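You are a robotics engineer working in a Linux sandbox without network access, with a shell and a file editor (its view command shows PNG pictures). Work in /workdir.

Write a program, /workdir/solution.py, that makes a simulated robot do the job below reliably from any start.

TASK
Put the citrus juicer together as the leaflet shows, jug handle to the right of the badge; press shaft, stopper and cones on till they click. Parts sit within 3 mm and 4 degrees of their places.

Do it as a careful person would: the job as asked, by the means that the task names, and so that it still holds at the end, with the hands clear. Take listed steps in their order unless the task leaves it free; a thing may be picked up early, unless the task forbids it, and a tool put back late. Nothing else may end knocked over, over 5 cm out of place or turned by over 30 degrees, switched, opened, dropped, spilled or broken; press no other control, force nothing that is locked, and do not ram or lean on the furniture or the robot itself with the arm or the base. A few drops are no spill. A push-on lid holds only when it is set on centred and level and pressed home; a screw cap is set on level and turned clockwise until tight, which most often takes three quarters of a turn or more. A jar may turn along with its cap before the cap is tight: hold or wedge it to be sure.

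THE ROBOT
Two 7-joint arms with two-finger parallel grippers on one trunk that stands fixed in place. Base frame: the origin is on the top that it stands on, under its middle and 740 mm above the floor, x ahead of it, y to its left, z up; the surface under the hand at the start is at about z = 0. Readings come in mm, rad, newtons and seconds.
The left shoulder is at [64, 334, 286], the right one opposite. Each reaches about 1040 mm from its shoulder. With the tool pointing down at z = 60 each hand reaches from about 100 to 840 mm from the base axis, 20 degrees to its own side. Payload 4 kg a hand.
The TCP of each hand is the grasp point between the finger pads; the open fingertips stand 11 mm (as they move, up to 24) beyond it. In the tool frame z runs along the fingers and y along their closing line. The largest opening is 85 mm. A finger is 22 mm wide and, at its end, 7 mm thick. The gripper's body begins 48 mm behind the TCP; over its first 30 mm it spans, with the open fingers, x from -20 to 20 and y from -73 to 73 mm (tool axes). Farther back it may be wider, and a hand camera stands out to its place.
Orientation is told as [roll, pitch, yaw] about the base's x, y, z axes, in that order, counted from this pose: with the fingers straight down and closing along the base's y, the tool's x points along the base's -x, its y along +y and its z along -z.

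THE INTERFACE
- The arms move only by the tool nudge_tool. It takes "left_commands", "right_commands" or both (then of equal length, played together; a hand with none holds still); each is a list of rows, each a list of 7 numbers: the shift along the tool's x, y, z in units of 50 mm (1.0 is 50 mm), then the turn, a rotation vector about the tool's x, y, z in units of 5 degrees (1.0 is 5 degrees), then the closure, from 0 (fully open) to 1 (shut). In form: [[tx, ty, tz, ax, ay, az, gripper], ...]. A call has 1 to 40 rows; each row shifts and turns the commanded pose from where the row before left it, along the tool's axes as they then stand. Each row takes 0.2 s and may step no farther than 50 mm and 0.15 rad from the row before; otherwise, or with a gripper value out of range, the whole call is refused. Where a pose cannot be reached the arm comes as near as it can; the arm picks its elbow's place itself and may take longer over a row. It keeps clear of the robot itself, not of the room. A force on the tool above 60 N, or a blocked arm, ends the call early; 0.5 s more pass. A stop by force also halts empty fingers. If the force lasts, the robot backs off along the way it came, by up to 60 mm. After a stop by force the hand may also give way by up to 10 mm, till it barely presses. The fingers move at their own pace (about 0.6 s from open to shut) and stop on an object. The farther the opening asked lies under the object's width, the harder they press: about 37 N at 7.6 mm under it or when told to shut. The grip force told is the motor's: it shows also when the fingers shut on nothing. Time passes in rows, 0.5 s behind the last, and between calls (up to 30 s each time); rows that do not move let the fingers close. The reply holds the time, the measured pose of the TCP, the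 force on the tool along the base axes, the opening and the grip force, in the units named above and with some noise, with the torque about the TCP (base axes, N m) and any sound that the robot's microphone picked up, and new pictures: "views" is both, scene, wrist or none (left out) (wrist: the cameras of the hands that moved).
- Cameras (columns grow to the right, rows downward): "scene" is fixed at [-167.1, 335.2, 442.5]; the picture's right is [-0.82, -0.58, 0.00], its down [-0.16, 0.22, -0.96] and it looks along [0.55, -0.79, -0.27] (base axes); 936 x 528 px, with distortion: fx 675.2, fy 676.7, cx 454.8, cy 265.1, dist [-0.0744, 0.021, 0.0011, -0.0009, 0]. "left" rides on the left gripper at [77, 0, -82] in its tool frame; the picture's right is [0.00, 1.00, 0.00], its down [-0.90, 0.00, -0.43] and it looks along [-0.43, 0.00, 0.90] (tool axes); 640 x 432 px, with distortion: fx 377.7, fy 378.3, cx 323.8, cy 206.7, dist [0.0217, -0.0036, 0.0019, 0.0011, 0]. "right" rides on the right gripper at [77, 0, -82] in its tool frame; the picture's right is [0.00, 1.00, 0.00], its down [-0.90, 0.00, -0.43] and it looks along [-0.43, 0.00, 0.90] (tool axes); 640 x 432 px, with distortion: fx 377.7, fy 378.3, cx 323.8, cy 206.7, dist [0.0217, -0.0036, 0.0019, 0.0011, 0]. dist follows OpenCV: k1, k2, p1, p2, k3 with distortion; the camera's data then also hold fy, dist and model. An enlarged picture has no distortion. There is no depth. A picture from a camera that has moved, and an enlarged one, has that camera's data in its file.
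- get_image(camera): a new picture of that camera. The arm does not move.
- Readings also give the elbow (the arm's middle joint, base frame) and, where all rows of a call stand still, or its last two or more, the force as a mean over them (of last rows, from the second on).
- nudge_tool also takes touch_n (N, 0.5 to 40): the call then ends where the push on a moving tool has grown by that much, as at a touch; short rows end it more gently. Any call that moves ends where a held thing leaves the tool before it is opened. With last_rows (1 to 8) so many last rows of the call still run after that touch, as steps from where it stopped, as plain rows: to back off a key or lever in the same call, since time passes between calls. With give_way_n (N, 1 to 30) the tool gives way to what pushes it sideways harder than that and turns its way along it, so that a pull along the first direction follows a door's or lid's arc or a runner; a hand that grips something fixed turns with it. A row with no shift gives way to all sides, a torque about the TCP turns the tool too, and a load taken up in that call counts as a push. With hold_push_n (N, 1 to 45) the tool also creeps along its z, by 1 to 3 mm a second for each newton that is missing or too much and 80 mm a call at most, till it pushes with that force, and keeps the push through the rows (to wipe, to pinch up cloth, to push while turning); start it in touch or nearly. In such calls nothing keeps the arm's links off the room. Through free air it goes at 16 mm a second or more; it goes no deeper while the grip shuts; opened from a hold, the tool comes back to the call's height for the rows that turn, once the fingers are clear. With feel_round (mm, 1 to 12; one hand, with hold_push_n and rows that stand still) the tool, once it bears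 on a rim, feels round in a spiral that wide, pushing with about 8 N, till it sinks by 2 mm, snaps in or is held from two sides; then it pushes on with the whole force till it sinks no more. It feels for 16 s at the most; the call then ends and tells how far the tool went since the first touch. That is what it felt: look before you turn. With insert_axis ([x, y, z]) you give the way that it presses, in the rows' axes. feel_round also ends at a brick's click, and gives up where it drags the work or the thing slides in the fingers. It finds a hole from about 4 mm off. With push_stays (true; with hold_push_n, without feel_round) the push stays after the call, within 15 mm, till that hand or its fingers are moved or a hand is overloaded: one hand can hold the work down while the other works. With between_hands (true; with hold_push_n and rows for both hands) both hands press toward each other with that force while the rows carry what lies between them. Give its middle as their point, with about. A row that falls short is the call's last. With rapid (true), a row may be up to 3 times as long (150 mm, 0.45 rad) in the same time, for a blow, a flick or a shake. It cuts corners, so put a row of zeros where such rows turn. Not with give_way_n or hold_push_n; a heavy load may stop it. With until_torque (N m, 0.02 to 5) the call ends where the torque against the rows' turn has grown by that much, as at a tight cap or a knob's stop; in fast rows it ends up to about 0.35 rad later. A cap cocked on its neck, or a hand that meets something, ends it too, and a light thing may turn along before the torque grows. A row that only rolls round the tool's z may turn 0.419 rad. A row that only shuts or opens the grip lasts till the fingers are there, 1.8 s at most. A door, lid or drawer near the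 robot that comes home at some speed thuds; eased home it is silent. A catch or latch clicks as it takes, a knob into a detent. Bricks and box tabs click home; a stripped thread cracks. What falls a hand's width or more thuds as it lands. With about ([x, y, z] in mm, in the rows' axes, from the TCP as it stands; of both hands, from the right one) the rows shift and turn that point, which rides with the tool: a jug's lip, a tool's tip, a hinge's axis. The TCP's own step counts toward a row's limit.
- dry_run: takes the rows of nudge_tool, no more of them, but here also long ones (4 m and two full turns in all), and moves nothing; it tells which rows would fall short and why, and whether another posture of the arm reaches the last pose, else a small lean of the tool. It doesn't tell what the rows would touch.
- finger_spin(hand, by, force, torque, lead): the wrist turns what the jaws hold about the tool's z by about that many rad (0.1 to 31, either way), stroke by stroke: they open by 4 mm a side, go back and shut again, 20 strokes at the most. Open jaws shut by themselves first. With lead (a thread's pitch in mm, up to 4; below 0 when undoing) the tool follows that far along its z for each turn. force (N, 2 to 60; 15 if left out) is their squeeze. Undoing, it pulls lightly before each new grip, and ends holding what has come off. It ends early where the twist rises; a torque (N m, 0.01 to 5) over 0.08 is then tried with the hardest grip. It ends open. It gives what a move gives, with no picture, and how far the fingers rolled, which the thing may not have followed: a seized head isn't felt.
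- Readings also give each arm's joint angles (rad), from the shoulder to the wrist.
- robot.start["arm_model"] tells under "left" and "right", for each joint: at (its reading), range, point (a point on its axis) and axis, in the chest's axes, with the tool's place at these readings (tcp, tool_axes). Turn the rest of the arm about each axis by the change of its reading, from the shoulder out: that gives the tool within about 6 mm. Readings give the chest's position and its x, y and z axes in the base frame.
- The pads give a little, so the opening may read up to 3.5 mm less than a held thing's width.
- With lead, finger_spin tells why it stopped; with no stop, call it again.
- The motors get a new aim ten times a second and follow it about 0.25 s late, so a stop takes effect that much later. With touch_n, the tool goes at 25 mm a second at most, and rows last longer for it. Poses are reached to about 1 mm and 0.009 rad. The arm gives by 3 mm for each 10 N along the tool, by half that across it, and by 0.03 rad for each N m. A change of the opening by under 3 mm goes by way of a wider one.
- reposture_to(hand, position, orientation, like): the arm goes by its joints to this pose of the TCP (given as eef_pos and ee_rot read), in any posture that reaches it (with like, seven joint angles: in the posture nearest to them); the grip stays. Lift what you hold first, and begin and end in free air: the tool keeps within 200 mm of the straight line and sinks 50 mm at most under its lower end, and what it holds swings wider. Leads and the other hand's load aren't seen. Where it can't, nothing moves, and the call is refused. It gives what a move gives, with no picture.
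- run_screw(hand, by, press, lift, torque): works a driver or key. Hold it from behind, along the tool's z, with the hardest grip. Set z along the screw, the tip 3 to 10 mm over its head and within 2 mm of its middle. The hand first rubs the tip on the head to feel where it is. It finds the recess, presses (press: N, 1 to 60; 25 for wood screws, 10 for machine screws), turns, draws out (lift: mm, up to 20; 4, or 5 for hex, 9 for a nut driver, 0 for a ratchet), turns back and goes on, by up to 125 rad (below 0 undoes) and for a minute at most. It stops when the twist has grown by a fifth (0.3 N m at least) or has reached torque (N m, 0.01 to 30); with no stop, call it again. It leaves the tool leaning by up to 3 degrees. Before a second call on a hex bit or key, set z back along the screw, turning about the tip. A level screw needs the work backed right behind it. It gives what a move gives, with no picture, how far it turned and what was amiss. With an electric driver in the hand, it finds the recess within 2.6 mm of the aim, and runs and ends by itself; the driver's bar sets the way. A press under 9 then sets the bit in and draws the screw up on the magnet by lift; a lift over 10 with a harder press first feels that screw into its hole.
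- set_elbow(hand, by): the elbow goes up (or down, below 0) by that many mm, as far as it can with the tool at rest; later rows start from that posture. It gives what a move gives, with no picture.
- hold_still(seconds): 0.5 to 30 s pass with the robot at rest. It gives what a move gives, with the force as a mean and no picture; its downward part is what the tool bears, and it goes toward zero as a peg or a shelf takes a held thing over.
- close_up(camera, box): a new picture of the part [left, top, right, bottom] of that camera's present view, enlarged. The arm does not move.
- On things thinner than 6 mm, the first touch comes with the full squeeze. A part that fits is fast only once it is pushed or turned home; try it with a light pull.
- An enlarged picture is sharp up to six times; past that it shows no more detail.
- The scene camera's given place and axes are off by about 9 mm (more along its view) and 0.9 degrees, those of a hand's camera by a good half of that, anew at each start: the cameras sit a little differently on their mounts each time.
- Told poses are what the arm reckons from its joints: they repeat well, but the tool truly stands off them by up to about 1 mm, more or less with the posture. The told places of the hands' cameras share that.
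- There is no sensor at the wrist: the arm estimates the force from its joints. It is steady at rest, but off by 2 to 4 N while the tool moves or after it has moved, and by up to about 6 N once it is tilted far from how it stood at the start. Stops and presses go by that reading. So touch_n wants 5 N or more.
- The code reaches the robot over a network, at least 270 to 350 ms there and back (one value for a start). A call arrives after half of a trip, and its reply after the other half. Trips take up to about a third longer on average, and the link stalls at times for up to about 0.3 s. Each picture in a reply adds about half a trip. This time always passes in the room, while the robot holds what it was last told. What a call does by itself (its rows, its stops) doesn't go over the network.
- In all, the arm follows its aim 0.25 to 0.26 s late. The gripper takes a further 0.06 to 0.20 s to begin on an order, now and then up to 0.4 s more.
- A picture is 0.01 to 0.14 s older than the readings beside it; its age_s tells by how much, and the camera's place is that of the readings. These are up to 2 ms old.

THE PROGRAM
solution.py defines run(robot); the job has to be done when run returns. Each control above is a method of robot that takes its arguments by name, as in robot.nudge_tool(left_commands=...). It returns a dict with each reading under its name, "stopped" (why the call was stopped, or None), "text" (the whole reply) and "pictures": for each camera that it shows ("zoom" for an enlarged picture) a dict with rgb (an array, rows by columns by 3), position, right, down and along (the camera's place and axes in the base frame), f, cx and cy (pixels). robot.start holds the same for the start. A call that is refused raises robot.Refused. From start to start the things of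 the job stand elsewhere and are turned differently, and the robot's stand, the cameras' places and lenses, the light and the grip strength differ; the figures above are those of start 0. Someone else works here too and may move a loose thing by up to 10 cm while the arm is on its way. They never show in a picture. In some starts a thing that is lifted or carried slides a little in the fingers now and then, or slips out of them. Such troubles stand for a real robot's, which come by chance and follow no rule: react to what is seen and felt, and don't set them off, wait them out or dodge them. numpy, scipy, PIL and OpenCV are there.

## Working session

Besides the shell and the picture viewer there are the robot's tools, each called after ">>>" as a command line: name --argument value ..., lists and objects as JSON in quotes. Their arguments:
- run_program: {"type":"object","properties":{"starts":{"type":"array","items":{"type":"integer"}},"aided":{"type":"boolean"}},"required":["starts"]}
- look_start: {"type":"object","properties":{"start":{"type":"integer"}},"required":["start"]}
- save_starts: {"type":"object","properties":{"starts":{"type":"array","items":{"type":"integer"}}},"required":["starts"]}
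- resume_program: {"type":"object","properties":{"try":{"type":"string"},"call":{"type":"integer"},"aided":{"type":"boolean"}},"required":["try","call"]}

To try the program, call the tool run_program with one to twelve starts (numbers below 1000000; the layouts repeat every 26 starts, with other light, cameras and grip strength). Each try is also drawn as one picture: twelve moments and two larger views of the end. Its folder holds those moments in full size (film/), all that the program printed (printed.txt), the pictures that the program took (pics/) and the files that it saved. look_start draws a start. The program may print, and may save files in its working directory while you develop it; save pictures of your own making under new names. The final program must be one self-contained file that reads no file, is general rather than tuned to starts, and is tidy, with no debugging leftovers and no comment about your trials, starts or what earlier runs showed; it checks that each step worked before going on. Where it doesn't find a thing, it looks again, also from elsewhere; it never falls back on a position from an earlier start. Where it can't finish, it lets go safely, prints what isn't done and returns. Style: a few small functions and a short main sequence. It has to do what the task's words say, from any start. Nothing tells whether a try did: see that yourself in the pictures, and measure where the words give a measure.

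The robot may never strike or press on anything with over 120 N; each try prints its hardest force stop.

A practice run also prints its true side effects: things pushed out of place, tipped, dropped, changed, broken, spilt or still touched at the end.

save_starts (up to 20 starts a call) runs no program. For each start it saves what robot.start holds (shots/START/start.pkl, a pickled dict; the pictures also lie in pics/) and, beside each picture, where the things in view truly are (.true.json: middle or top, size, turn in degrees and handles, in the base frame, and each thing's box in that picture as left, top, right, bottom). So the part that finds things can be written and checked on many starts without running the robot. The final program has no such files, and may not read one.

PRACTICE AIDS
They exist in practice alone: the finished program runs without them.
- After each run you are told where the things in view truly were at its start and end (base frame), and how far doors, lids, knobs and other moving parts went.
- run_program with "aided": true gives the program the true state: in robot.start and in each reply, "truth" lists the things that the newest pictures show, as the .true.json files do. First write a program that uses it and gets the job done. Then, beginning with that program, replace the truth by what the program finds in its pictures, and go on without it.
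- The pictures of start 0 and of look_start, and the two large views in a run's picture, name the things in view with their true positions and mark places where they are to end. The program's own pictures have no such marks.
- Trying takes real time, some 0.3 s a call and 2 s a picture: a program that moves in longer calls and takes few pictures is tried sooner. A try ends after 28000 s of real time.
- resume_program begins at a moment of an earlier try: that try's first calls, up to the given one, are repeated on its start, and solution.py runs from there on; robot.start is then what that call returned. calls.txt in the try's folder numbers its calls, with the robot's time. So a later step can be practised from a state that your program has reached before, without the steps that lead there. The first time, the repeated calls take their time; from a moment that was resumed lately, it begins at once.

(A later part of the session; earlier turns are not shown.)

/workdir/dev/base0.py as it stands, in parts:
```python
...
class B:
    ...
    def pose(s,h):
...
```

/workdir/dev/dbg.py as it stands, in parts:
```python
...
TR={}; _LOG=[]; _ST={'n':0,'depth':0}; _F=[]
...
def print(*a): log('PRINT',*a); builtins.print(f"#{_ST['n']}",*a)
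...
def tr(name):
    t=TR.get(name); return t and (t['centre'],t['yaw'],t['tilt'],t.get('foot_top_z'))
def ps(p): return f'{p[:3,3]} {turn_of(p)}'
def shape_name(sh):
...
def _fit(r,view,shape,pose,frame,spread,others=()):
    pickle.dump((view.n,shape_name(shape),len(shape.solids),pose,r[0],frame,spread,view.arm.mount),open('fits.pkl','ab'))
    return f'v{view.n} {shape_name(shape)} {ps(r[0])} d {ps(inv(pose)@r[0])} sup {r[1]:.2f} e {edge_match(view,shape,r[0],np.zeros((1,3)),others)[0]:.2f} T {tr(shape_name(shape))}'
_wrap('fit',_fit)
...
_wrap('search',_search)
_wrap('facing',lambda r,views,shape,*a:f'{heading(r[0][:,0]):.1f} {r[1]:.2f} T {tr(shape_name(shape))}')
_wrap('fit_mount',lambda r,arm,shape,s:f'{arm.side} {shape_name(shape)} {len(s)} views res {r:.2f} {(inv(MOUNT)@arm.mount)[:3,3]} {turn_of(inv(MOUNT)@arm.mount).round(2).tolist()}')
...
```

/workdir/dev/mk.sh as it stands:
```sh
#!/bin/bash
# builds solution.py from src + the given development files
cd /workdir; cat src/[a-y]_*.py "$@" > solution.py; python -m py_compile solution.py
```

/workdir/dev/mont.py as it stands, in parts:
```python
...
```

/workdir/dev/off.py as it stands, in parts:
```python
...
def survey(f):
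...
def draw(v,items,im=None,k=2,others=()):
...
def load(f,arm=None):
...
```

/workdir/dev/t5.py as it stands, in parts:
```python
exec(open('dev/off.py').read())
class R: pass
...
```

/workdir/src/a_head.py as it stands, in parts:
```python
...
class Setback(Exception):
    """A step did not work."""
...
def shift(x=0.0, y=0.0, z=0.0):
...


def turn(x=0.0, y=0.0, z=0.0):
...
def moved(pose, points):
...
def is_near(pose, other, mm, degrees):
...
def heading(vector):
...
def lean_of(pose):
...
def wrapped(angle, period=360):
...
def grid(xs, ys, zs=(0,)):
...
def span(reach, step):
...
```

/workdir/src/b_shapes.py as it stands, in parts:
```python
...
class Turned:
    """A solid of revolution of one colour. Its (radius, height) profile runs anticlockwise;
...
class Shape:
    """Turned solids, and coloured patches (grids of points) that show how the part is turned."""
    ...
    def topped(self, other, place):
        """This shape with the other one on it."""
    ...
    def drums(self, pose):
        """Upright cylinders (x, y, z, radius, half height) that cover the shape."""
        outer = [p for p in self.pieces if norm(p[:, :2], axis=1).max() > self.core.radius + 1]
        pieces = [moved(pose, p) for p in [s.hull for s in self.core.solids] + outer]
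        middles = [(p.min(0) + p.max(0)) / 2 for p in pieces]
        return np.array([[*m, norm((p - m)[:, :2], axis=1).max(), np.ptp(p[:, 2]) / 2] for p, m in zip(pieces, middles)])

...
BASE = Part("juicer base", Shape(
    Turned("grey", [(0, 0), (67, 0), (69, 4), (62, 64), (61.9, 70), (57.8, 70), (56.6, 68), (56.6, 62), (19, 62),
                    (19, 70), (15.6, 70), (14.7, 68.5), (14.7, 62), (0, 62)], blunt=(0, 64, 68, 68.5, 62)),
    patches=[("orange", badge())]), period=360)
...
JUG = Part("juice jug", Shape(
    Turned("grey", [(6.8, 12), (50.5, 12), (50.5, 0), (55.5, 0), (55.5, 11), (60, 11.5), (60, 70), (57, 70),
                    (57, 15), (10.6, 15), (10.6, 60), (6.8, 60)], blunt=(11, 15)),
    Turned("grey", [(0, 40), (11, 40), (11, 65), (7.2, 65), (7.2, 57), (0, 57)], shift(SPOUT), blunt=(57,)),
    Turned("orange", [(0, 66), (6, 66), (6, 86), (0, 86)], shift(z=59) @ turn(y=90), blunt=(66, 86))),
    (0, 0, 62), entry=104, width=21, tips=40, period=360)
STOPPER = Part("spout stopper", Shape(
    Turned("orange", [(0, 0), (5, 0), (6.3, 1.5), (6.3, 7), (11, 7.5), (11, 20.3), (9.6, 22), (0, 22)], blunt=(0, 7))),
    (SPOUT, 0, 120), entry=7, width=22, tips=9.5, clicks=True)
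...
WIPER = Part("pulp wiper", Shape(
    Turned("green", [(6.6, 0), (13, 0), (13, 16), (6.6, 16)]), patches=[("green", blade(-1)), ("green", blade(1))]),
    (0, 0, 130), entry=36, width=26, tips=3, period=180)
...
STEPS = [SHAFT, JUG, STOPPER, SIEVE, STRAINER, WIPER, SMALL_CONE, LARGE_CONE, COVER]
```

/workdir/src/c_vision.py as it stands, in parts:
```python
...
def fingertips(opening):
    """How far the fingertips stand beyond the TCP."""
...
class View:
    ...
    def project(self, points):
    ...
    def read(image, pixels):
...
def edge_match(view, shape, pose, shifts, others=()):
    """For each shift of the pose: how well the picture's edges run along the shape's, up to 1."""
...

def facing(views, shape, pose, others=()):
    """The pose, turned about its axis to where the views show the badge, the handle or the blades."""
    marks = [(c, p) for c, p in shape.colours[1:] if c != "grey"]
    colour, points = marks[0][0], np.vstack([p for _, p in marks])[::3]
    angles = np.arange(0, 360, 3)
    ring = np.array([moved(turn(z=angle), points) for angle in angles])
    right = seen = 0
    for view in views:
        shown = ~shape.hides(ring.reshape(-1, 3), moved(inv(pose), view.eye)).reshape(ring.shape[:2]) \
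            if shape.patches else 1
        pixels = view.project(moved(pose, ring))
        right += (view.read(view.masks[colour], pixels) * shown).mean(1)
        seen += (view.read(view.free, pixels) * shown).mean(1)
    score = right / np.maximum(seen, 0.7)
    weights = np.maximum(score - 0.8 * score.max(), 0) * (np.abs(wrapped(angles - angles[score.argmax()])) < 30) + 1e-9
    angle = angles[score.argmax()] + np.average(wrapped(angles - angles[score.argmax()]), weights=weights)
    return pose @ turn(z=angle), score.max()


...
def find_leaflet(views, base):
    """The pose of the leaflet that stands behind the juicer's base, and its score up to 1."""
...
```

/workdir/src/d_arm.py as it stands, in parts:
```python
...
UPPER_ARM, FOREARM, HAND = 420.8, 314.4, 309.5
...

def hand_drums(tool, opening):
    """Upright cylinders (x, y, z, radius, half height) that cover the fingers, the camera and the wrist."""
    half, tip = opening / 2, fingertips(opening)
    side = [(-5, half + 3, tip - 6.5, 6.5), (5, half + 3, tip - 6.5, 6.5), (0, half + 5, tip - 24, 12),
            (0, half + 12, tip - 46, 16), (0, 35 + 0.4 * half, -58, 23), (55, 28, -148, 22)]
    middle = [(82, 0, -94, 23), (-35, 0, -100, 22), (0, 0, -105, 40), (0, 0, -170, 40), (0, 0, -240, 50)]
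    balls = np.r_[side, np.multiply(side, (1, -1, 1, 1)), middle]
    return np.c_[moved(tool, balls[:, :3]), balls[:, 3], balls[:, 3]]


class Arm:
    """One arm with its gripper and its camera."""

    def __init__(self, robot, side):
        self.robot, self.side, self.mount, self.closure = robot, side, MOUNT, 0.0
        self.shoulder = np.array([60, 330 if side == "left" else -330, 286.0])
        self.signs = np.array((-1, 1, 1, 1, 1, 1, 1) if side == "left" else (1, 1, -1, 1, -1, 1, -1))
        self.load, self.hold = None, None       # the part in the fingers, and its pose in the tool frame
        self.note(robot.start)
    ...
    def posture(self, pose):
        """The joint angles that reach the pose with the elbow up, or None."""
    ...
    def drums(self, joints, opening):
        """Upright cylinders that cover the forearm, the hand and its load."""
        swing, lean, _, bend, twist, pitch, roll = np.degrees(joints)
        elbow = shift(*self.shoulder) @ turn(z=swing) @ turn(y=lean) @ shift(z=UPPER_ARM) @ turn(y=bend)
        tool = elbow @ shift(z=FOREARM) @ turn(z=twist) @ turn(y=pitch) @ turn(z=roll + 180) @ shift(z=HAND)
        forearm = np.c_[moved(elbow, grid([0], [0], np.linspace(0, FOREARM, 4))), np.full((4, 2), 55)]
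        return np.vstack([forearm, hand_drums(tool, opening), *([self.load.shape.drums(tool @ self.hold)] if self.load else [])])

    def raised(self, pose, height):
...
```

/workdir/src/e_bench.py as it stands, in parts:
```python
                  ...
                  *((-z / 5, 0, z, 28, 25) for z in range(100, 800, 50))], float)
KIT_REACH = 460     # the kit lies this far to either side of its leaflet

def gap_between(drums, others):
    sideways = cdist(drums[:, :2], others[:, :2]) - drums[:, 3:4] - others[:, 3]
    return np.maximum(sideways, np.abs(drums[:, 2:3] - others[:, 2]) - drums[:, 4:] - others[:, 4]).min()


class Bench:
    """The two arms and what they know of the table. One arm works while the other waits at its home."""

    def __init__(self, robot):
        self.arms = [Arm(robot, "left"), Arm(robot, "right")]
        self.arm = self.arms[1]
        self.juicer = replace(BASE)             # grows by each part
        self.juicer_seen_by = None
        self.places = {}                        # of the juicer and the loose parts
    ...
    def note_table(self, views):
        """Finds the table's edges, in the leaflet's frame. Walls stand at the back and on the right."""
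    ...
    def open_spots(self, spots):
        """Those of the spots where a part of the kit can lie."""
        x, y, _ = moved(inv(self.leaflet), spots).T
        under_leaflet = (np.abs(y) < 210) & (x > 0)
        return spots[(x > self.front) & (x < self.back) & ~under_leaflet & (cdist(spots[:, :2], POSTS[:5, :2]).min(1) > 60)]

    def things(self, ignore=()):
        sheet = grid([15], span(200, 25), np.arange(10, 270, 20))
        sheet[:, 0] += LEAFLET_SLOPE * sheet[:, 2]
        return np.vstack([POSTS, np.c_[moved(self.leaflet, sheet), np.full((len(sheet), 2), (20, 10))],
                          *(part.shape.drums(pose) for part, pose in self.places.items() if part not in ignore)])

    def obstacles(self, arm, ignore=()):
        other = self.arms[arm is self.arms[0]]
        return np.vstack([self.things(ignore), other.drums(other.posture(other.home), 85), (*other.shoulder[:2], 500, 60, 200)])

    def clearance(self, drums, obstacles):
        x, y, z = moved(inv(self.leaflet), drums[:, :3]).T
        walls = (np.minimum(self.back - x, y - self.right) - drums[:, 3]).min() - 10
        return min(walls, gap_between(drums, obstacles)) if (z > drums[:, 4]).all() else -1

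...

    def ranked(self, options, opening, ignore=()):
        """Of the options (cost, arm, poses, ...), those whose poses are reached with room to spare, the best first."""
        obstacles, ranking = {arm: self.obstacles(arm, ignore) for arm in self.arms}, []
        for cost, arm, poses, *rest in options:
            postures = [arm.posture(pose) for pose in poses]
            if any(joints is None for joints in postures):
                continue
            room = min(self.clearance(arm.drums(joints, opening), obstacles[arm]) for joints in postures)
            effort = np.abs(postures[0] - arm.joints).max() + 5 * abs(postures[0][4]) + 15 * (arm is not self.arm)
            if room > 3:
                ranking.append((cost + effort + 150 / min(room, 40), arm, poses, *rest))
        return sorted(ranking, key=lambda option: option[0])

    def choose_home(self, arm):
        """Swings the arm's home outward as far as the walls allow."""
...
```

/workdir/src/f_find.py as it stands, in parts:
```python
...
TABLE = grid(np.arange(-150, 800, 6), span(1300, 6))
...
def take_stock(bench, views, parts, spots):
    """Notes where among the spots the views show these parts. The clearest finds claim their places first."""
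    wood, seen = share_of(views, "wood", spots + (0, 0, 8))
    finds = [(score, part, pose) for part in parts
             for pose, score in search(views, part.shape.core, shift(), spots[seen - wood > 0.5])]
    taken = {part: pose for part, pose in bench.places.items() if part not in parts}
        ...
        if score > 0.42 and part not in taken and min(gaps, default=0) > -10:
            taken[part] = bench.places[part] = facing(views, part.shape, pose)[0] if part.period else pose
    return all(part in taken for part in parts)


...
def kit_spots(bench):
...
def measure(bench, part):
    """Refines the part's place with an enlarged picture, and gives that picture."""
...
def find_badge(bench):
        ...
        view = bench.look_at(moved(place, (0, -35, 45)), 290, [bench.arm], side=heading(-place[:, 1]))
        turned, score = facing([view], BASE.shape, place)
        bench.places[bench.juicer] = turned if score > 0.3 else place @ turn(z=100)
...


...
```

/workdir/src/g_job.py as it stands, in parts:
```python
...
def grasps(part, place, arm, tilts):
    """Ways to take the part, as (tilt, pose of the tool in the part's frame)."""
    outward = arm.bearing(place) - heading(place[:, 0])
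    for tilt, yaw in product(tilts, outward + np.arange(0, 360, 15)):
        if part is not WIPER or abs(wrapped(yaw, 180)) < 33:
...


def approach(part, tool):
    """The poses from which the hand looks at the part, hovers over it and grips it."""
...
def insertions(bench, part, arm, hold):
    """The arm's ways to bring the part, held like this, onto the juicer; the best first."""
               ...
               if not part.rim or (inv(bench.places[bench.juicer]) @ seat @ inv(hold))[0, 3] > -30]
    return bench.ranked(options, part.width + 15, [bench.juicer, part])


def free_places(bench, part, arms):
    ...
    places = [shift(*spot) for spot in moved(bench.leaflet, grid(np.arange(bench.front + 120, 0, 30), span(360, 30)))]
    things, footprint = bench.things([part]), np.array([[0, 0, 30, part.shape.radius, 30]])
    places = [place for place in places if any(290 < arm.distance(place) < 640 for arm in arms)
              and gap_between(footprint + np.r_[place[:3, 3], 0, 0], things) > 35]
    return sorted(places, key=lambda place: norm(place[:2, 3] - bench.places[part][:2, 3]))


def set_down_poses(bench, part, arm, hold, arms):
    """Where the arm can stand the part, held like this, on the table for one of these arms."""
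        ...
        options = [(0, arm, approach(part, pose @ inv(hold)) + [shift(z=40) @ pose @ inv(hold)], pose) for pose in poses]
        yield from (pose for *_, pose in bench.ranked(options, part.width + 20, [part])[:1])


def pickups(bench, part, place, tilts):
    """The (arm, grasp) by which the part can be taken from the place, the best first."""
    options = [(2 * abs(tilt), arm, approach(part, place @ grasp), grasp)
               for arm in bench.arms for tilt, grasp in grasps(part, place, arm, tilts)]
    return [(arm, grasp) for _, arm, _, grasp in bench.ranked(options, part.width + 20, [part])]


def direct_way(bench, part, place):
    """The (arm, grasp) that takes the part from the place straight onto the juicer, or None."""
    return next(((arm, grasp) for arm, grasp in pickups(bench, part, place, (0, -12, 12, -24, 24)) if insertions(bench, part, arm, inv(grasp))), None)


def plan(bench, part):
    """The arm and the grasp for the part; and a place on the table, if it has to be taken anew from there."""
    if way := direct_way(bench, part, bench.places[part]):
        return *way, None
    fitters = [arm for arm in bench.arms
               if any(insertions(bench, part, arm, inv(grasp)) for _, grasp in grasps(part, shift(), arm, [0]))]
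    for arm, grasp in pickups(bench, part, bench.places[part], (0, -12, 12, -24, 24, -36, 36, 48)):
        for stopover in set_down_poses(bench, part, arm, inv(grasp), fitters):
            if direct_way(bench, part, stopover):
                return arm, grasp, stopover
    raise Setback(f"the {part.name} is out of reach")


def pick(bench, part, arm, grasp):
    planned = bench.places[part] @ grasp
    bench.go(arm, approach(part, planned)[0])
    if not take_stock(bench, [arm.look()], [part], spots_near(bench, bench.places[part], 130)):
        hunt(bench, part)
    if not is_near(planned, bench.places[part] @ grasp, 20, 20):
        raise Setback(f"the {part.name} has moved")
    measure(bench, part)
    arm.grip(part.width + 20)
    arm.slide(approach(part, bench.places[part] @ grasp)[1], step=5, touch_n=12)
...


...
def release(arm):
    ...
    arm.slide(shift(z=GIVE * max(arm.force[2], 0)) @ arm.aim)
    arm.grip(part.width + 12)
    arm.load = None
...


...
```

```bash
cd /workdir && cat > dev/t8.py <<'E'
exec(open('dev/off.py').read())
class R: pass
for n,p in ((8,WIPER),(17,STOPPER)):
    vs,T=survey(f'runs/009_start{n}/survey.pkl'); r=R(); r.start=pickle.load(open(f"shots/{n}/start.pkl",'rb'))
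    b=Bench(r); take_stock(b,vs,[b.juicer],TABLE); b.leaflet,s=find_leaflet(vs,b.places[b.juicer]); b.note_table(vs); take_stock(b,vs,STEPS,kit_spots(b))
    for a in b.arms: b.choose_home(a)
    for q in STEPS[:STEPS.index(p)]: del b.places[q]; b.juicer.shape=b.juicer.shape.topped(q.shape,shift(*q.seat))
    print(b.places[p][:2,3],T[p.name]['centre'],b.leaflet[:2,3])
    for pl in (b.places[p],shift(*T[p.name]['centre'][:2])@turn(z=T[p.name]['yaw'])):
      for A in b.arms:
        for tl in (0,12,24):
          o=[]
          for t,G in grasps(p,pl,A,[tl]):
            c=[b.clearance(A.drums(A.posture(P),p.width+20),b.obstacles(A,[p])) if A.posture(P) is not None else -99 for P in approach(p,pl@G)]
            o.append((round(min(c)),int(np.argmin(c)),len(insertions(b,p,A,inv(G)))))
          print(A.side,tl,sorted(o)[-4:])
E
python dev/t8.py; python dev/mont.py 2 640 shots/17/pics/000_scene.png runs/009_start17/pics/*_right.png >/dev/null
```

```text
[ 486. -391.] [483.0, -391.0, 8.0] [ 526.48 -267.71]
left 0 [(-99, 0, 0), (-99, 0, 0), (-99, 0, 0), (-99, 0, 0)]
left 12 [(-99, 0, 0), (-99, 0, 0), (-99, 0, 0), (-99, 0, 0)]
left 24 [(-99, 0, 1), (-99, 0, 1), (-99, 2, 1), (-11, 2, 1)]
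right 0 [(0, 2, 2), (0, 2, 2), (1, 2, 2), (2, 2, 2)]
right 12 [(-3, 2, 2), (-3, 2, 2), (-2, 2, 2), (1, 2, 2)]
right 24 [(-5, 2, 2), (-4, 2, 2), (-3, 2, 2), (-2, 2, 2)]
left 0 [(-99, 0, 0), (-99, 0, 0), (-99, 0, 0), (-99, 0, 0)]
left 12 [(-99, 0, 0), (-99, 0, 0), (-99, 0, 0), (-99, 0, 0)]
left 24 [(-99, 0, 1), (-99, 0, 1), (-99, 2, 1), (-12, 1, 1)]
right 0 [(-3, 2, 2), (-3, 2, 2), (-2, 2, 2), (-1, 2, 2)]
right 12 [(-3, 2, 2), (-1, 2, 2), (1, 2, 2), (2, 2, 2)]
right 24 [(-3, 2, 1), (-3, 2, 2), (-3, 2, 2), (-1, 2, 2)]
[79.5 24.5] [87.0, 10.0, 11.0] [431.32  60.88]
left 0 [(-6, 2, 16), (-6, 2, 17), (-1, 2, 17), (0, 2, 17)]
left 12 [(-10, 2, 16), (-7, 2, 16), (-6, 2, 16), (-6, 2, 16)]
left 24 [(-26, 2, 11), (-24, 1, 11), (-24, 2, 11), (-12, 1, 12)]
right 0 [(-4, 2, 17), (-3, 2, 17), (-3, 2, 17), (0, 2, 17)]
right 12 [(-9, 2, 16), (-9, 2, 16), (-8, 1, 16), (-7, 2, 17)]
right 24 [(-21, 1, 16), (-20, 2, 16), (-20, 2, 16), (-10, 2, 16)]
left 0 [(-5, 2, 17), (-5, 2, 17), (-4, 2, 16), (-4, 2, 17)]
left 12 [(-6, 2, 16), (-6, 2, 16), (-4, 1, 16), (-4, 2, 16)]
left 24 [(-24, 2, 12), (-22, 2, 11), (-13, 1, 11), (-9, 1, 11)]
right 0 [(-6, 2, 17), (-5, 2, 16), (-3, 2, 16), (-1, 1, 16)]
right 12 [(-8, 2, 16), (-8, 2, 16), (-7, 1, 16), (-4, 2, 16)]
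right 24 [(-24, 2, 16), (-19, 1, 16), (-11, 1, 16), (-5, 1, 15)]
```

View /workdir/dev/v.png

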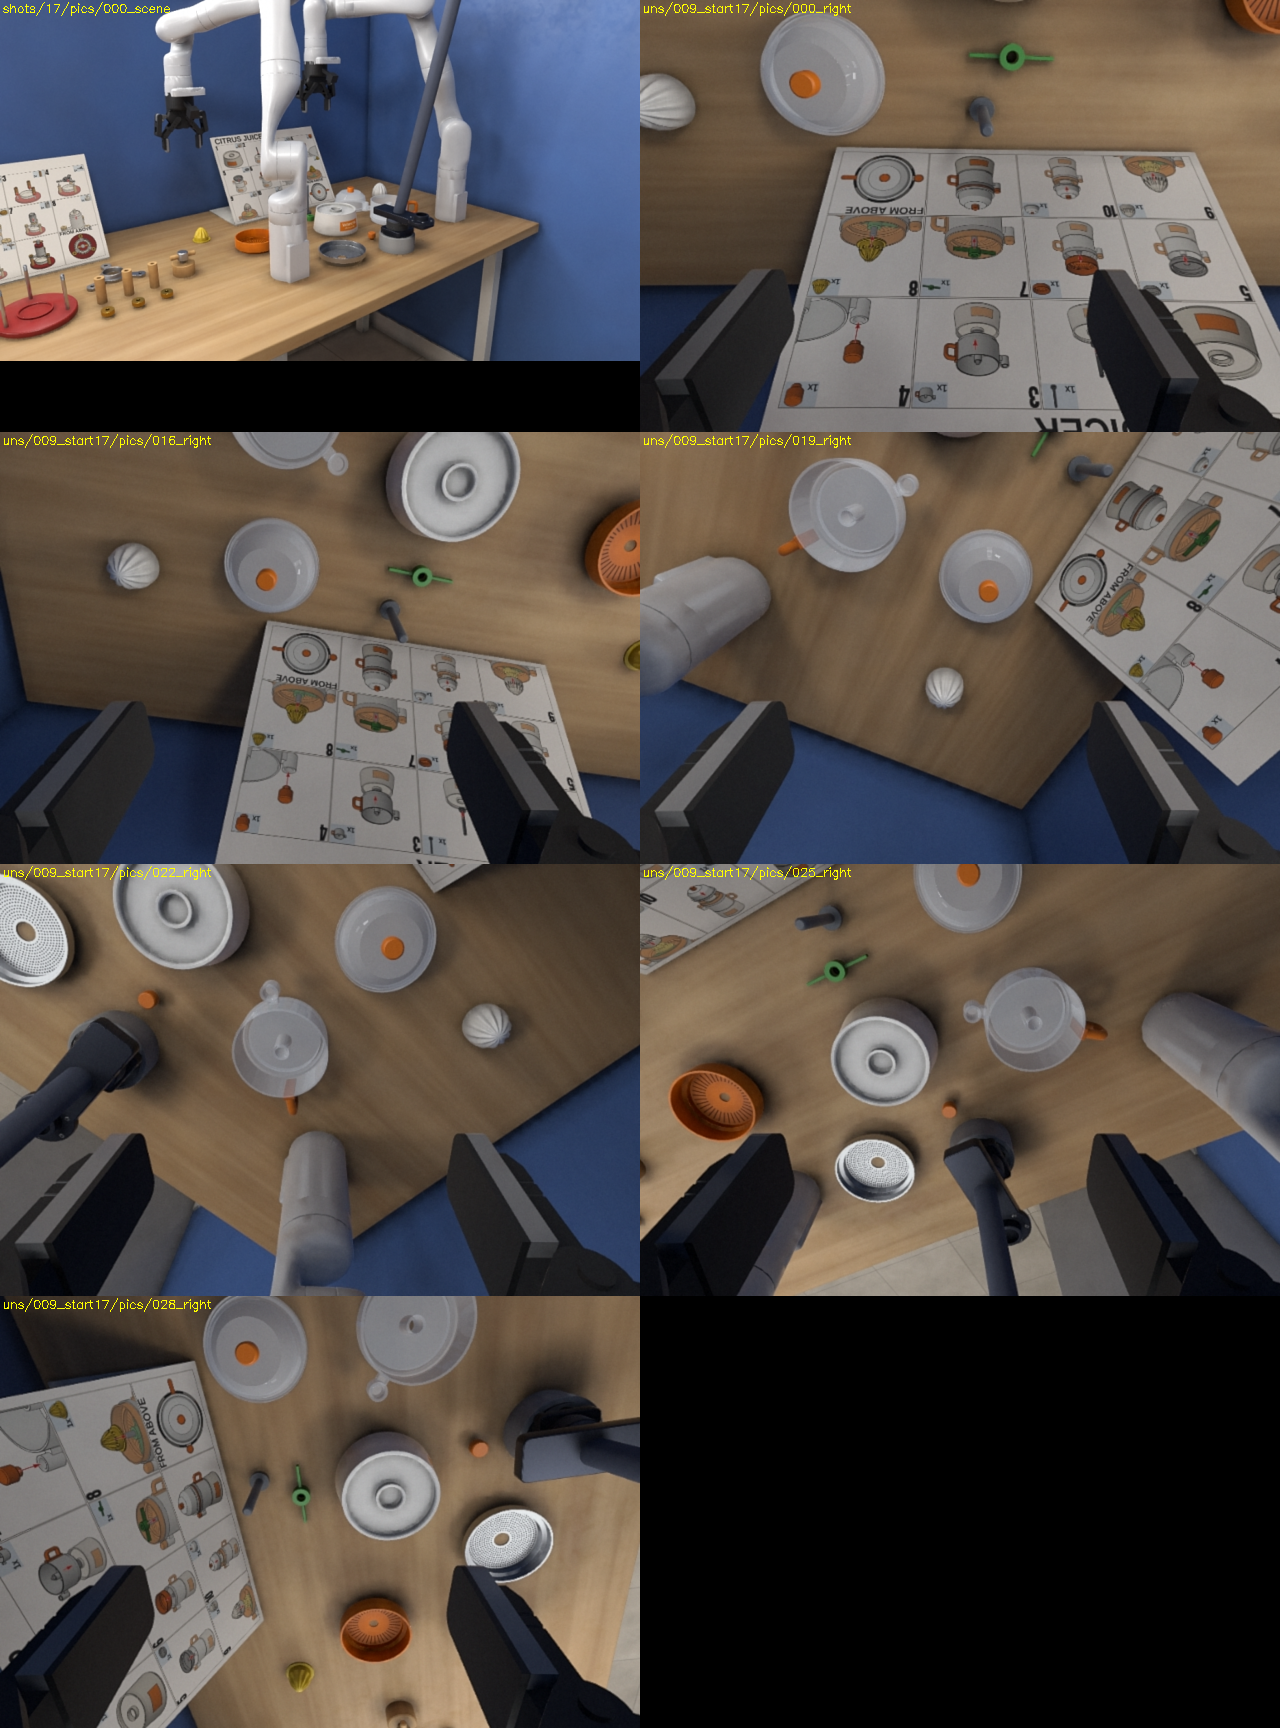

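```bash
cd /workdir && cat > dev/t9.py <<'E'
exec(open('dev/off.py').read())
vs,T=survey('runs/009_start3/survey.pkl'); ims=[]
M=Shape(Turned('grey',[(0,0),(45,0),(45,38),(36,38),(36,62),(0,62)]))
for v in vs:
    u=v.project(np.array([0,0,50.]))
    if not((u>40)&(u<v.size-40)).all(): continue
    k=3; im=draw(v,[(M,shift())],k=k)
    for z in (65,90):
        P=v.project(np.array([(22,-30,z),(22,30,z),(-110,30,z),(-110,-30,z)],float))*k
        cv2.polylines(im,[np.int32(P)],True,(0,255,0))
    im=np.uint8(255*(im/255.)**.6)
    im=cv2.copyMakeBorder(im,250,250,250,250,0); x,y=np.int32(u*k); ims.append(im[y+40:y+460,x+40:x+460])
cv2.imwrite('dev/v.png',np.hstack(ims[:4]))
E
python dev/t9.py
```

```text
(no output)
```

View /workdir/dev/v.png

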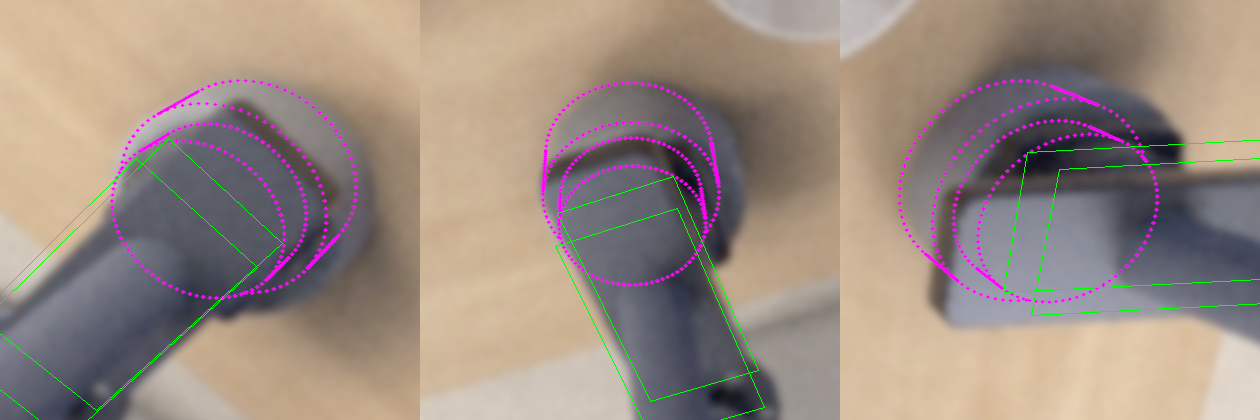

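```bash
cd /workdir && cat > dev/t9.py <<'E'
exec(open('dev/off.py').read())
vs,T=survey('runs/009_start3/survey.pkl'); V=[]
for v in vs:
    u=v.project(np.array([0,0,50.]))
    if ((u>40)&(u<v.size-40)).all(): V.append((v,np.int32(u*3)-210))
for px in ([(235,110),(130,178),(110,325)],[(325,205),(235,152),(115,197)]):
    r=least_squares(lambda X:np.concatenate([v.project(X)-(o+p)/3 for (v,o),p in zip(V,px)]),[40,0,90.]); print(r.x,r.fun)
E
python dev/t9.py
```

```text
[ 71.04  16.73 109.35] [-4.75  3.81 -3.28  1.35 -5.61 -5.2 ]
[ 71.31 -30.54 110.12] [-1.78  3.24 -4.   -0.96 -1.23 -2.29]
```

```bash
cd /workdir && cat > dev/t9.py <<'E'
exec(open('dev/off.py').read())
ims=[]
for n in (1,3,4,15,20,9):
    p=pickle.load(open(f'shots/{n}/start.pkl','rb'))['pictures']['scene']
    R=np.c_[p['right'],p['down'],p['along']]; K=np.array([[p['f'],0,p['cx']],[0,p['fy'],p['cy']],[0,0,1]])
    im=cv2.undistort(np.ascontiguousarray(p['rgb']),K,np.array(p['dist'],float))
    pr=lambda X:(lambda l:l[...,:2]/l[...,2:]*(p['f'],p['fy'])+(p['cx'],p['cy']))((np.array(X,float)-p['position'])@R)
    u=pr([0,0,60]); k=420/(240*p['f']/norm(p['position']))
    im=cv2.warpAffine(im,np.array([[k,0,210-k*u[0]],[0,k,210-k*u[1]]]),(420,420),flags=cv2.INTER_CUBIC)[...,::-1]
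    im=np.uint8(255*(im/255.)**.7).copy()
    q=lambda X:np.int32((pr(X)-u)*k+210)
    a=np.linspace(0,6.3,40)
    for z in(0,35): cv2.polylines(im,[q(np.c_[48*np.cos(a),48*np.sin(a),a*0+z])],True,(255,0,255))
    for z in(100,): cv2.polylines(im,[q([(55,-24,z),(55,24,z),(-80,24,z),(-80,-24,z)])],True,(0,255,0))
    ims.append(im)
cv2.imwrite('dev/v.png',np.vstack([np.hstack(ims[:3]),np.hstack(ims[3:])]))
E
python dev/t9.py
```

```text
(no output)
```

View /workdir/dev/v.png

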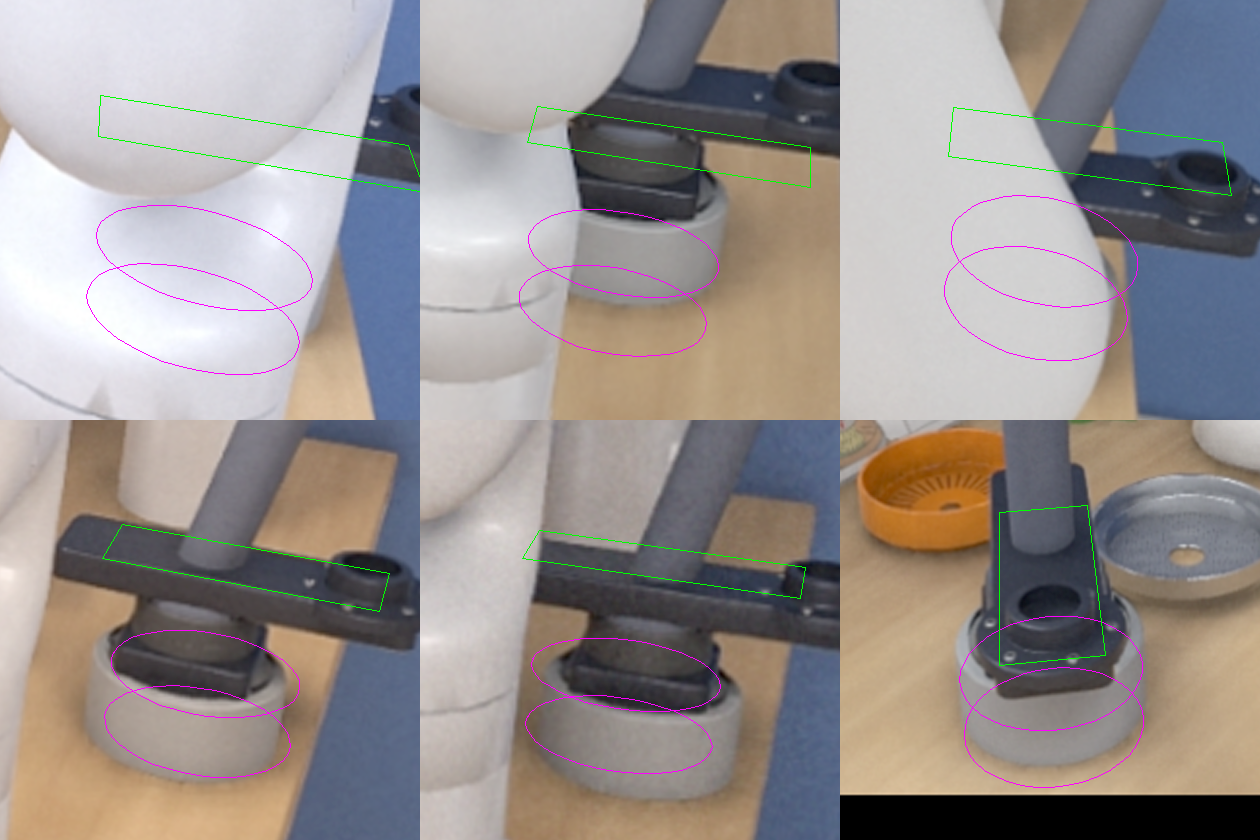

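```bash
cd /workdir && python - <<'E'
s=open('src/e_bench.py').read()
a=s.index("POSTS = "); b=s.index("KIT_REACH")
s=s[:a]+'''POSTS = np.array([(60, 330, 170, 52, 170), (60, -330, 170, 52, 170), (0, 0, 20, 50, 20), (0, 0, 65, 40, 25),
                  *((x, y, 102, 15, 10) for x in range(57, -100, -17) for y in (-12, 12)),
                  *((12 - z / 5, 0, z, 26, 25) for z in range(130, 800, 50))], float)     # the robot's own fixed parts
'''+s[b:]
s=s.replace("POSTS[:5, :2]","POSTS[:3, :2]").replace("sheet = grid([15],","sheet = grid([21],")
open('src/e_bench.py','w').write(s)
s=open('src/g_job.py').read()
s=s.replace("(0, -12, 12, -24, 24))","(0, -12, 12, -24, 24, -36, 36))").replace("part.width + 20","part.width + 12").replace("part.width + 15","part.width + 12").replace("-36, 36, 48))","-36, 36, -48, 48))")
open('src/g_job.py','w').write(s)
E
sed -i 's/p.width+20/p.width+12/; s/for tl in (0,12,24)/for tl in (0,-24,24,-36,36,-48,48)/' dev/t8.py; python dev/t8.py | grep -v '(-99, 0, .)\]'
```

```text
[ 486. -391.] [483.0, -391.0, 8.0] [ 526.48 -267.71]
left -24 [(-99, 0, 1), (-99, 0, 1), (-99, 2, 0), (-11, 2, 1)]
left 24 [(-99, 0, 1), (-99, 0, 1), (-99, 2, 1), (-11, 2, 1)]
left -36 [(-99, 0, 1), (-15, 2, 1), (-7, 2, 1), (-3, 2, 0)]
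left 36 [(-99, 0, 1), (-15, 2, 1), (-7, 2, 1), (-3, 2, 1)]
left -48 [(-99, 0, 1), (-15, 2, 1), (-11, 2, 1), (1, 2, 1)]
left 48 [(-99, 0, 1), (-15, 2, 1), (-11, 2, 1), (1, 2, 1)]
right 0 [(1, 2, 2), (1, 2, 2), (1, 2, 2), (3, 2, 2)]
right -24 [(-1, 2, 1), (-1, 2, 2), (-1, 2, 2), (-1, 2, 2)]
right 24 [(-1, 2, 2), (-1, 2, 2), (-1, 2, 2), (-1, 2, 2)]
right -36 [(-7, 2, 2), (-5, 2, 1), (-4, 2, 2), (1, 2, 2)]
right 36 [(-7, 2, 2), (-5, 2, 1), (-4, 2, 2), (1, 2, 2)]
right -48 [(-8, 2, 1), (-7, 2, 2), (-6, 2, 1), (3, 2, 2)]
right 48 [(-8, 2, 1), (-7, 2, 2), (-6, 2, 1), (3, 2, 2)]
left -24 [(-99, 0, 1), (-99, 0, 1), (-99, 2, 0), (-12, 1, 1)]
left 24 [(-99, 0, 1), (-99, 0, 1), (-99, 2, 1), (-12, 1, 1)]
left -36 [(-99, 0, 1), (-17, 2, 1), (-6, 2, 0), (-6, 2, 1)]
left 36 [(-99, 0, 1), (-17, 2, 1), (-6, 2, 1), (-6, 2, 1)]
left -48 [(-99, 0, 1), (-18, 2, 1), (-8, 2, 1), (-2, 2, 1)]
left 48 [(-99, 0, 1), (-18, 2, 1), (-8, 2, 1), (-2, 2, 1)]
right 0 [(-2, 2, 2), (-2, 2, 2), (-2, 2, 2), (0, 2, 2)]
right -24 [(-3, 2, 2), (-1, 2, 1), (-1, 2, 2), (-1, 2, 2)]
right 24 [(-1, 2, 1), (-1, 2, 2), (-1, 2, 2), (-1, 2, 2)]
right -36 [(-7, 2, 2), (-2, 2, 1), (-1, 2, 2), (-1, 2, 2)]
right 36 [(-7, 2, 2), (-2, 2, 1), (-1, 2, 2), (-1, 2, 2)]
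right -48 [(-9, 2, 1), (-5, 2, 1), (-4, 2, 2), (3, 2, 2)]
right 48 [(-9, 2, 1), (-5, 2, 1), (-4, 2, 2), (3, 2, 2)]
[79.5 24.5] [87.0, 10.0, 11.0] [431.32  60.88]
left 0 [(-14, 2, 17), (-14, 2, 17), (-14, 2, 17), (-14, 2, 17)]
left -24 [(-21, 1, 12), (-21, 1, 12), (-20, 2, 12), (-16, 2, 13)]
left 24 [(-26, 2, 9), (-25, 1, 9), (-21, 1, 9), (-16, 2, 11)]
left -36 [(-20, 1, 10), (-14, 1, 10), (-13, 2, 10), (-13, 2, 11)]
left 36 [(-33, 0, 8), (-29, 1, 8), (-20, 1, 7), (-14, 1, 6)]
left -48 [(-31, 1, 9), (-21, 2, 9), (-10, 2, 9), (-5, 2, 10)]
left 48 [(-99, 1, 6), (-55, 2, 5), (-46, 1, 6), (-31, 1, 5)]
right 0 [(-14, 2, 17), (-14, 2, 17), (-14, 2, 17), (-14, 2, 17)]
right -24 [(-20, 2, 16), (-20, 2, 17), (-19, 1, 16), (-10, 2, 16)]
right 24 [(-20, 2, 15), (-20, 2, 15), (-20, 2, 15), (-20, 2, 15)]
right -36 [(-22, 1, 10), (-19, 1, 10), (-18, 1, 12), (-14, 2, 10)]
right 36 [(-32, 2, 7), (-29, 2, 9), (-27, 1, 7), (-11, 2, 9)]
right -48 [(-50, 0, 8), (-34, 1, 8), (-33, 1, 8), (-26, 1, 7)]
right 48 [(-50, 0, 7), (-50, 1, 6), (-50, 1, 6), (-33, 1, 6)]
left 0 [(-14, 2, 16), (-14, 2, 16), (-14, 2, 16), (-14, 2, 17)]
left -24 [(-19, 2, 13), (-12, 1, 12), (-10, 2, 13), (-8, 1, 12)]
left 24 [(-24, 2, 11), (-23, 0, 9), (-12, 1, 9), (-8, 1, 9)]
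left -36 [(-22, 1, 10), (-13, 1, 11), (-9, 2, 10), (-6, 2, 9)]
left 36 [(-31, 2, 5), (-29, 1, 5), (-22, 1, 7), (-13, 1, 8)]
left -48 [(-30, 2, 9), (-21, 2, 10), (-8, 2, 9), (5, 2, 9)]
left 48 [(-54, 2, 7), (-52, 0, 5), (-38, 1, 5), (-31, 1, 5)]
right 0 [(-14, 1, 16), (-14, 2, 16), (-14, 2, 16), (-14, 2, 16)]
right -24 [(-19, 1, 16), (-19, 2, 16), (-17, 1, 16), (-10, 2, 17)]
right 24 [(-21, 1, 14), (-17, 1, 14), (-10, 2, 15), (-6, 2, 14)]
right -36 [(-24, 1, 12), (-23, 1, 9), (-20, 2, 11), (-17, 1, 10)]
right 36 [(-43, 2, 9), (-31, 1, 10), (-31, 2, 7), (-24, 1, 10)]
right -48 [(-34, 1, 7), (-34, 1, 7), (-21, 1, 8), (-15, 2, 7)]
right 48 [(-55, 2, 7), (-49, 1, 7), (-48, 1, 6), (-46, 0, 7)]
```

```bash
cd /workdir && python - <<'E'
s=open('src/d_arm.py').read()
a=s.index("def hand_drums"); b=s.index("class Arm")
s=s[:a]+'''def balls(frame, rows):
    """Drums for balls (x, y, z, radius) that are given in the frame."""
    rows = np.array(rows, float)
    return np.c_[moved(frame, rows[:, :3]), np.zeros((len(rows), 2)), rows[:, 3]]


def hand_balls(opening):
    """Balls that cover the fingers, the camera and the wrist."""
    half, tip = opening / 2, fingertips(opening)
    side = [(x, half + 3.5, tip - back, 6) for x in (-6.5, 6.5) for back in (5, 15)]
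    side += [(0, half + 6, tip - 28, 12), (0, half + 15, tip - 44, 15), (0, 37 + 0.55 * half, -43 - 0.4 * half, 13),
             (0, 53 + 0.13 * half, -64 - 0.55 * half, 13), (0, 12 + 0.5 * half, -58, 21), (55, 28, -148, 24)]
    middle = [(82, 0, -94, 24), (-35, 0, -110, 22), *((0, 0, z, 43 - z / 60) for z in range(-105, -310, -28))]
    return np.r_[side, np.multiply(side, (1, -1, 1, 1)), middle]


'''+s[b:]
s=s.replace('''        forearm = np.c_[moved(elbow, grid([0], [0], np.linspace(0, FOREARM, 4))), np.full((4, 2), 55)]
        return np.vstack([forearm, hand_drums(tool, opening), *([self.load.shape.drums(tool @ self.hold)] if self.load else [])])
''','''        forearm = balls(elbow, [(0, 0, z, 58) for z in np.linspace(0, FOREARM, 6)])
        load = [self.load.shape.drums(tool @ self.hold)] if self.load else []
        return np.vstack([forearm, balls(tool, hand_balls(opening)), *load])
''').replace('"""Upright cylinders that cover the forearm','"""Drums that cover the forearm')
open('src/d_arm.py','w').write(s)
s=open('src/b_shapes.py').read()
s=s.replace('"""Upright cylinders (x, y, z, radius, half height) that cover the shape."""','"""Drums that cover the shape. A drum is an upright cylinder (x, y, z, radius, half height, padding)."""').replace("np.ptp(p[:, 2]) / 2]","np.ptp(p[:, 2]) / 2, 0]")
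open('src/b_shapes.py','w').write(s)
s=open('src/e_bench.py').read()
a=s.index("POSTS = "); b=s.index("KIT_REACH")
s=s[:a]+'''# The robot's fixed parts: the arms' posts, and the mast with its foot and plate.
POSTS = np.array([(60, 330, 170, 52, 170, 0), (60, -330, 170, 52, 170, 0), (0, 0, 20, 50, 20, 0), (0, 0, 65, 40, 25, 0),
                  *((x, y, 102, 15, 10, 0) for x in range(57, -100, -17) for y in (-12, 12)),
                  *((12 - z / 5, 0, z, 26, 25, 0) for z in range(130, 800, 50))], float)
'''+s[b:]
a=s.index("    return np.maximum(sideways"); b=s.index("class Bench")
s=s[:a]+'''    upward = np.abs(drums[:, 2:3] - others[:, 2]) - drums[:, 4:5] - others[:, 4]
    gaps = np.where(np.minimum(sideways, upward) > 0, np.hypot(sideways, upward), np.maximum(sideways, upward))
    return (gaps - drums[:, 5:] - others[:, 5]).min()


'''+s[b:]
s=s.replace("np.full((len(sheet), 2), (20, 10))","np.full((len(sheet), 3), (20, 10, 0))").replace("500, 60, 200)","500, 60, 200, 0)")
s=s.replace("- drums[:, 3]).min() - 10","- drums[:, 3] - drums[:, 5]).min() - 10").replace("if (z > drums[:, 4]).all() else -1","if (z + 2 > drums[:, 5]).all() else -50")
open('src/e_bench.py','w').write(s)
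s=open('src/g_job.py').read()
s=s.replace("np.arange(0, 360, 15))","np.arange(0, 360, 10))").replace("< 33:","< 39:")
s=s.replace("np.array([[0, 0, 30, part.shape.radius, 30]])","np.array([[0, 0, 30, part.shape.radius, 30, 0]])").replace("np.r_[place[:3, 3], 0, 0]","np.r_[place[:3, 3], 0, 0, 0]")
open('src/g_job.py','w').write(s)
E
sed -i 's/for pl in (b.places\[p\],/for pl in (/; s/\[.yaw.\])):/["yaw"]),):/' dev/t8.py; python dev/t8.py | grep -v '(-99, 0, .)\]'
```

```text
[ 486. -391.] [483.0, -391.0, 8.0] [ 526.48 -267.71]
left -24 [(-99, 1, 0), (-99, 2, 0), (-17, 1, 1), (-10, 1, 1)]
left 24 [(-99, 2, 1), (-20, 1, 1), (-17, 1, 1), (-10, 1, 1)]
left -36 [(-16, 2, 1), (-9, 2, 1), (-2, 2, 0), (5, 2, 0)]
left 36 [(-16, 2, 1), (-9, 2, 1), (-2, 2, 1), (5, 2, 1)]
left -48 [(-17, 2, 1), (-9, 2, 1), (2, 2, 1), (2, 2, 1)]
left 48 [(-9, 2, 1), (-7, 2, 1), (2, 2, 1), (2, 2, 1)]
right 0 [(4, 2, 2), (5, 1, 2), (8, 1, 2), (12, 2, 2)]
right -24 [(7, 2, 1), (7, 2, 2), (8, 2, 2), (8, 2, 2)]
right 24 [(8, 2, 0), (8, 2, 2), (8, 2, 2), (8, 2, 2)]
right -36 [(2, 2, 2), (3, 2, 1), (6, 2, 2), (9, 2, 2)]
right 36 [(2, 2, 2), (3, 2, 1), (6, 2, 2), (9, 2, 2)]
right -48 [(0, 2, 1), (3, 2, 2), (5, 2, 1), (7, 2, 2)]
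right 48 [(0, 2, 1), (3, 2, 2), (5, 2, 1), (7, 2, 2)]
[79.5 24.5] [87.0, 10.0, 11.0] [431.32  60.88]
left 0 [(-14, 2, 16), (-14, 2, 17), (-14, 2, 17), (-14, 2, 17)]
left -24 [(-14, 2, 13), (-10, 1, 13), (-9, 2, 13), (-3, 2, 13)]
left 24 [(-17, 1, 10), (-14, 1, 10), (-14, 2, 10), (-10, 1, 10)]
left -36 [(-11, 1, 10), (-2, 2, 10), (-2, 2, 10), (4, 2, 10)]
left 36 [(-27, 1, 7), (-24, 2, 7), (-22, 1, 7), (-11, 1, 7)]
left -48 [(-12, 2, 9), (-3, 2, 9), (-2, 0, 9), (7, 2, 9)]
left 48 [(-53, 2, 5), (-43, 1, 6), (-37, 1, 5), (-23, 1, 6)]
right 0 [(-14, 2, 16), (-14, 2, 17), (-14, 2, 17), (-14, 2, 17)]
right -24 [(-15, 2, 17), (-14, 1, 17), (-14, 2, 16), (-11, 1, 16)]
right 24 [(-14, 1, 15), (-14, 2, 15), (-11, 1, 15), (-3, 2, 15)]
right -36 [(-23, 1, 10), (-22, 2, 10), (-18, 1, 10), (-16, 2, 10)]
right 36 [(-34, 2, 9), (-27, 2, 9), (-22, 2, 9), (-12, 1, 9)]
right -48 [(-32, 0, 8), (-24, 1, 8), (-15, 2, 7), (-12, 2, 7)]
right 48 [(-56, 0, 7), (-56, 2, 7), (-55, 2, 7), (-54, 2, 7)]
```

```bash
cd /workdir && python - <<'E'
s=open('src/e_bench.py').read()
s=s.replace("def ranked(self, options, opening, ignore=()):","def ranked(self, options, opening, ignore=(), least=3):")
s=s.replace("if room > 3:","if room > least:").replace("150 / min(room, 40)","300 / (min(room, 30) + 5)")
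open('src/e_bench.py','w').write(s)
s=open('src/f_find.py').read()
s=s.replace("""            taken[part] = bench.places[part] = facing(views, part.shape, pose)[0] if part.period else pose
""","""            pose = pose @ turn(z=heading(bench.places.get(part, pose)[:, 0]))
            taken[part] = bench.places[part] = facing(views, part, pose)[0] if part.period else pose
""").replace("facing([view], BASE.shape, place)","facing([view], BASE, place)")
open('src/f_find.py','w').write(s)
s=open('src/c_vision.py').read()
s=s.replace("def facing(views, shape, pose, others=()):","def facing(views, part, pose):").replace("""    marks = [(c, p) for c, p in shape.colours[1:]""","""    shape = part.shape
    marks = [(c, p) for c, p in shape.colours[1:]""").replace("return pose @ turn(z=angle), score.max()","return pose @ turn(z=wrapped(angle, part.period)), score.max()")
open('src/c_vision.py','w').write(s)
s=open('src/g_job.py').read()
a=s.index("def pickups"); b=s.index("def pick(")
s=s[:a]+'''def pickups(bench, part, place, tilts):
    """The (arm, grasp) by which the part can well be taken from the place, the best first."""
    options = [(1.5 * abs(tilt), arm, approach(part, place @ grasp), grasp)
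               for arm in bench.arms for tilt, grasp in grasps(part, place, arm, tilts)]
    ways = bench.ranked(options, part.width + 12, [part], least=-4)
    return [(arm, grasp) for cost, arm, _, grasp in ways if cost < ways[0][0] + 60]


def direct_way(bench, part, ways):
    """The first (arm, grasp) that takes the part straight onto the juicer, or None."""
    return next(((arm, grasp) for arm, grasp in ways if insertions(bench, part, arm, inv(grasp))), None)


def plan(bench, part):
    """The arm and the grasp for the part; and a place on the table, if it has to be taken anew from there."""
    ways = pickups(bench, part, bench.places[part], span(48, 12))
    if way := direct_way(bench, part, ways):
        return *way, None
    fitters = [arm for arm in bench.arms
               if any(insertions(bench, part, arm, inv(grasp)) for _, grasp in grasps(part, shift(), arm, [0]))]
    for arm, grasp in ways:
        for stopover in set_down_poses(bench, part, arm, inv(grasp), fitters):
            if direct_way(bench, part, pickups(bench, part, stopover, [0])):
                return arm, grasp, stopover
    raise Setback(f"the {part.name} is out of reach")


'''+s[b:]
s=s.replace("""    if not is_near(planned, bench.places[part] @ grasp, 20, 20):
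        raise Setback(f"the {part.name} has moved")
    measure(bench, part)
""","""    if not is_near(planned, bench.places[part] @ grasp, 20, 20):
        raise Setback(f"the {part.name} has moved")
    measure(bench, part)
""")
open('src/g_job.py','w').write(s)
s=open('dev/dbg.py').read()
s=s.replace("lambda r,views,shape,*a:f'{heading(r[0][:,0]):.1f} {r[1]:.2f} T {tr(shape_name(shape))}'","lambda r,views,part,*a:f'{heading(r[0][:,0]):.1f} {r[1]:.2f} T {tr(part.name)}'")
s=s.replace("""    return f'v{view.n} {shape_name(shape)} {ps(r[0])} d {ps(inv(pose)@r[0])} sup {r[1]:.2f} e {edge_match(view,shape,r[0],np.zeros((1,3)),others)[0]:.2f} T {tr(shape_name(shape))}'""",
"""    return f'v{view.n} {shape_name(shape)} {r[0][:3,3]} d {ps(inv(pose)@r[0])} sup {r[1]:.2f} e {edge_match(view,shape,r[0],np.zeros((1,3)),others)[0]:.2f} before {err(shape_name(shape),pose)} after {err(shape_name(shape),r[0])}'""")
s=s.replace("def ps(p):","""def err(name,pose):
    t=TR.get(name); p=next((p for p in STEPS if p.name==name),BASE)
    if t: return f"{moved(pose,(5.7*(p is JUG),0,p.shape.top/2))-t['centre']}"+(f" y{wrapped(heading(pose[:,0])-t['yaw'],p.period):.1f}" if p.period else '')+f" t{lean_of(pose):.1f}/{t['tilt']}"
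def ps(p):""")
open('dev/dbg.py','w').write(s)
E
dev/mk.sh dev/dbg.py
```

```text
(no output)
```

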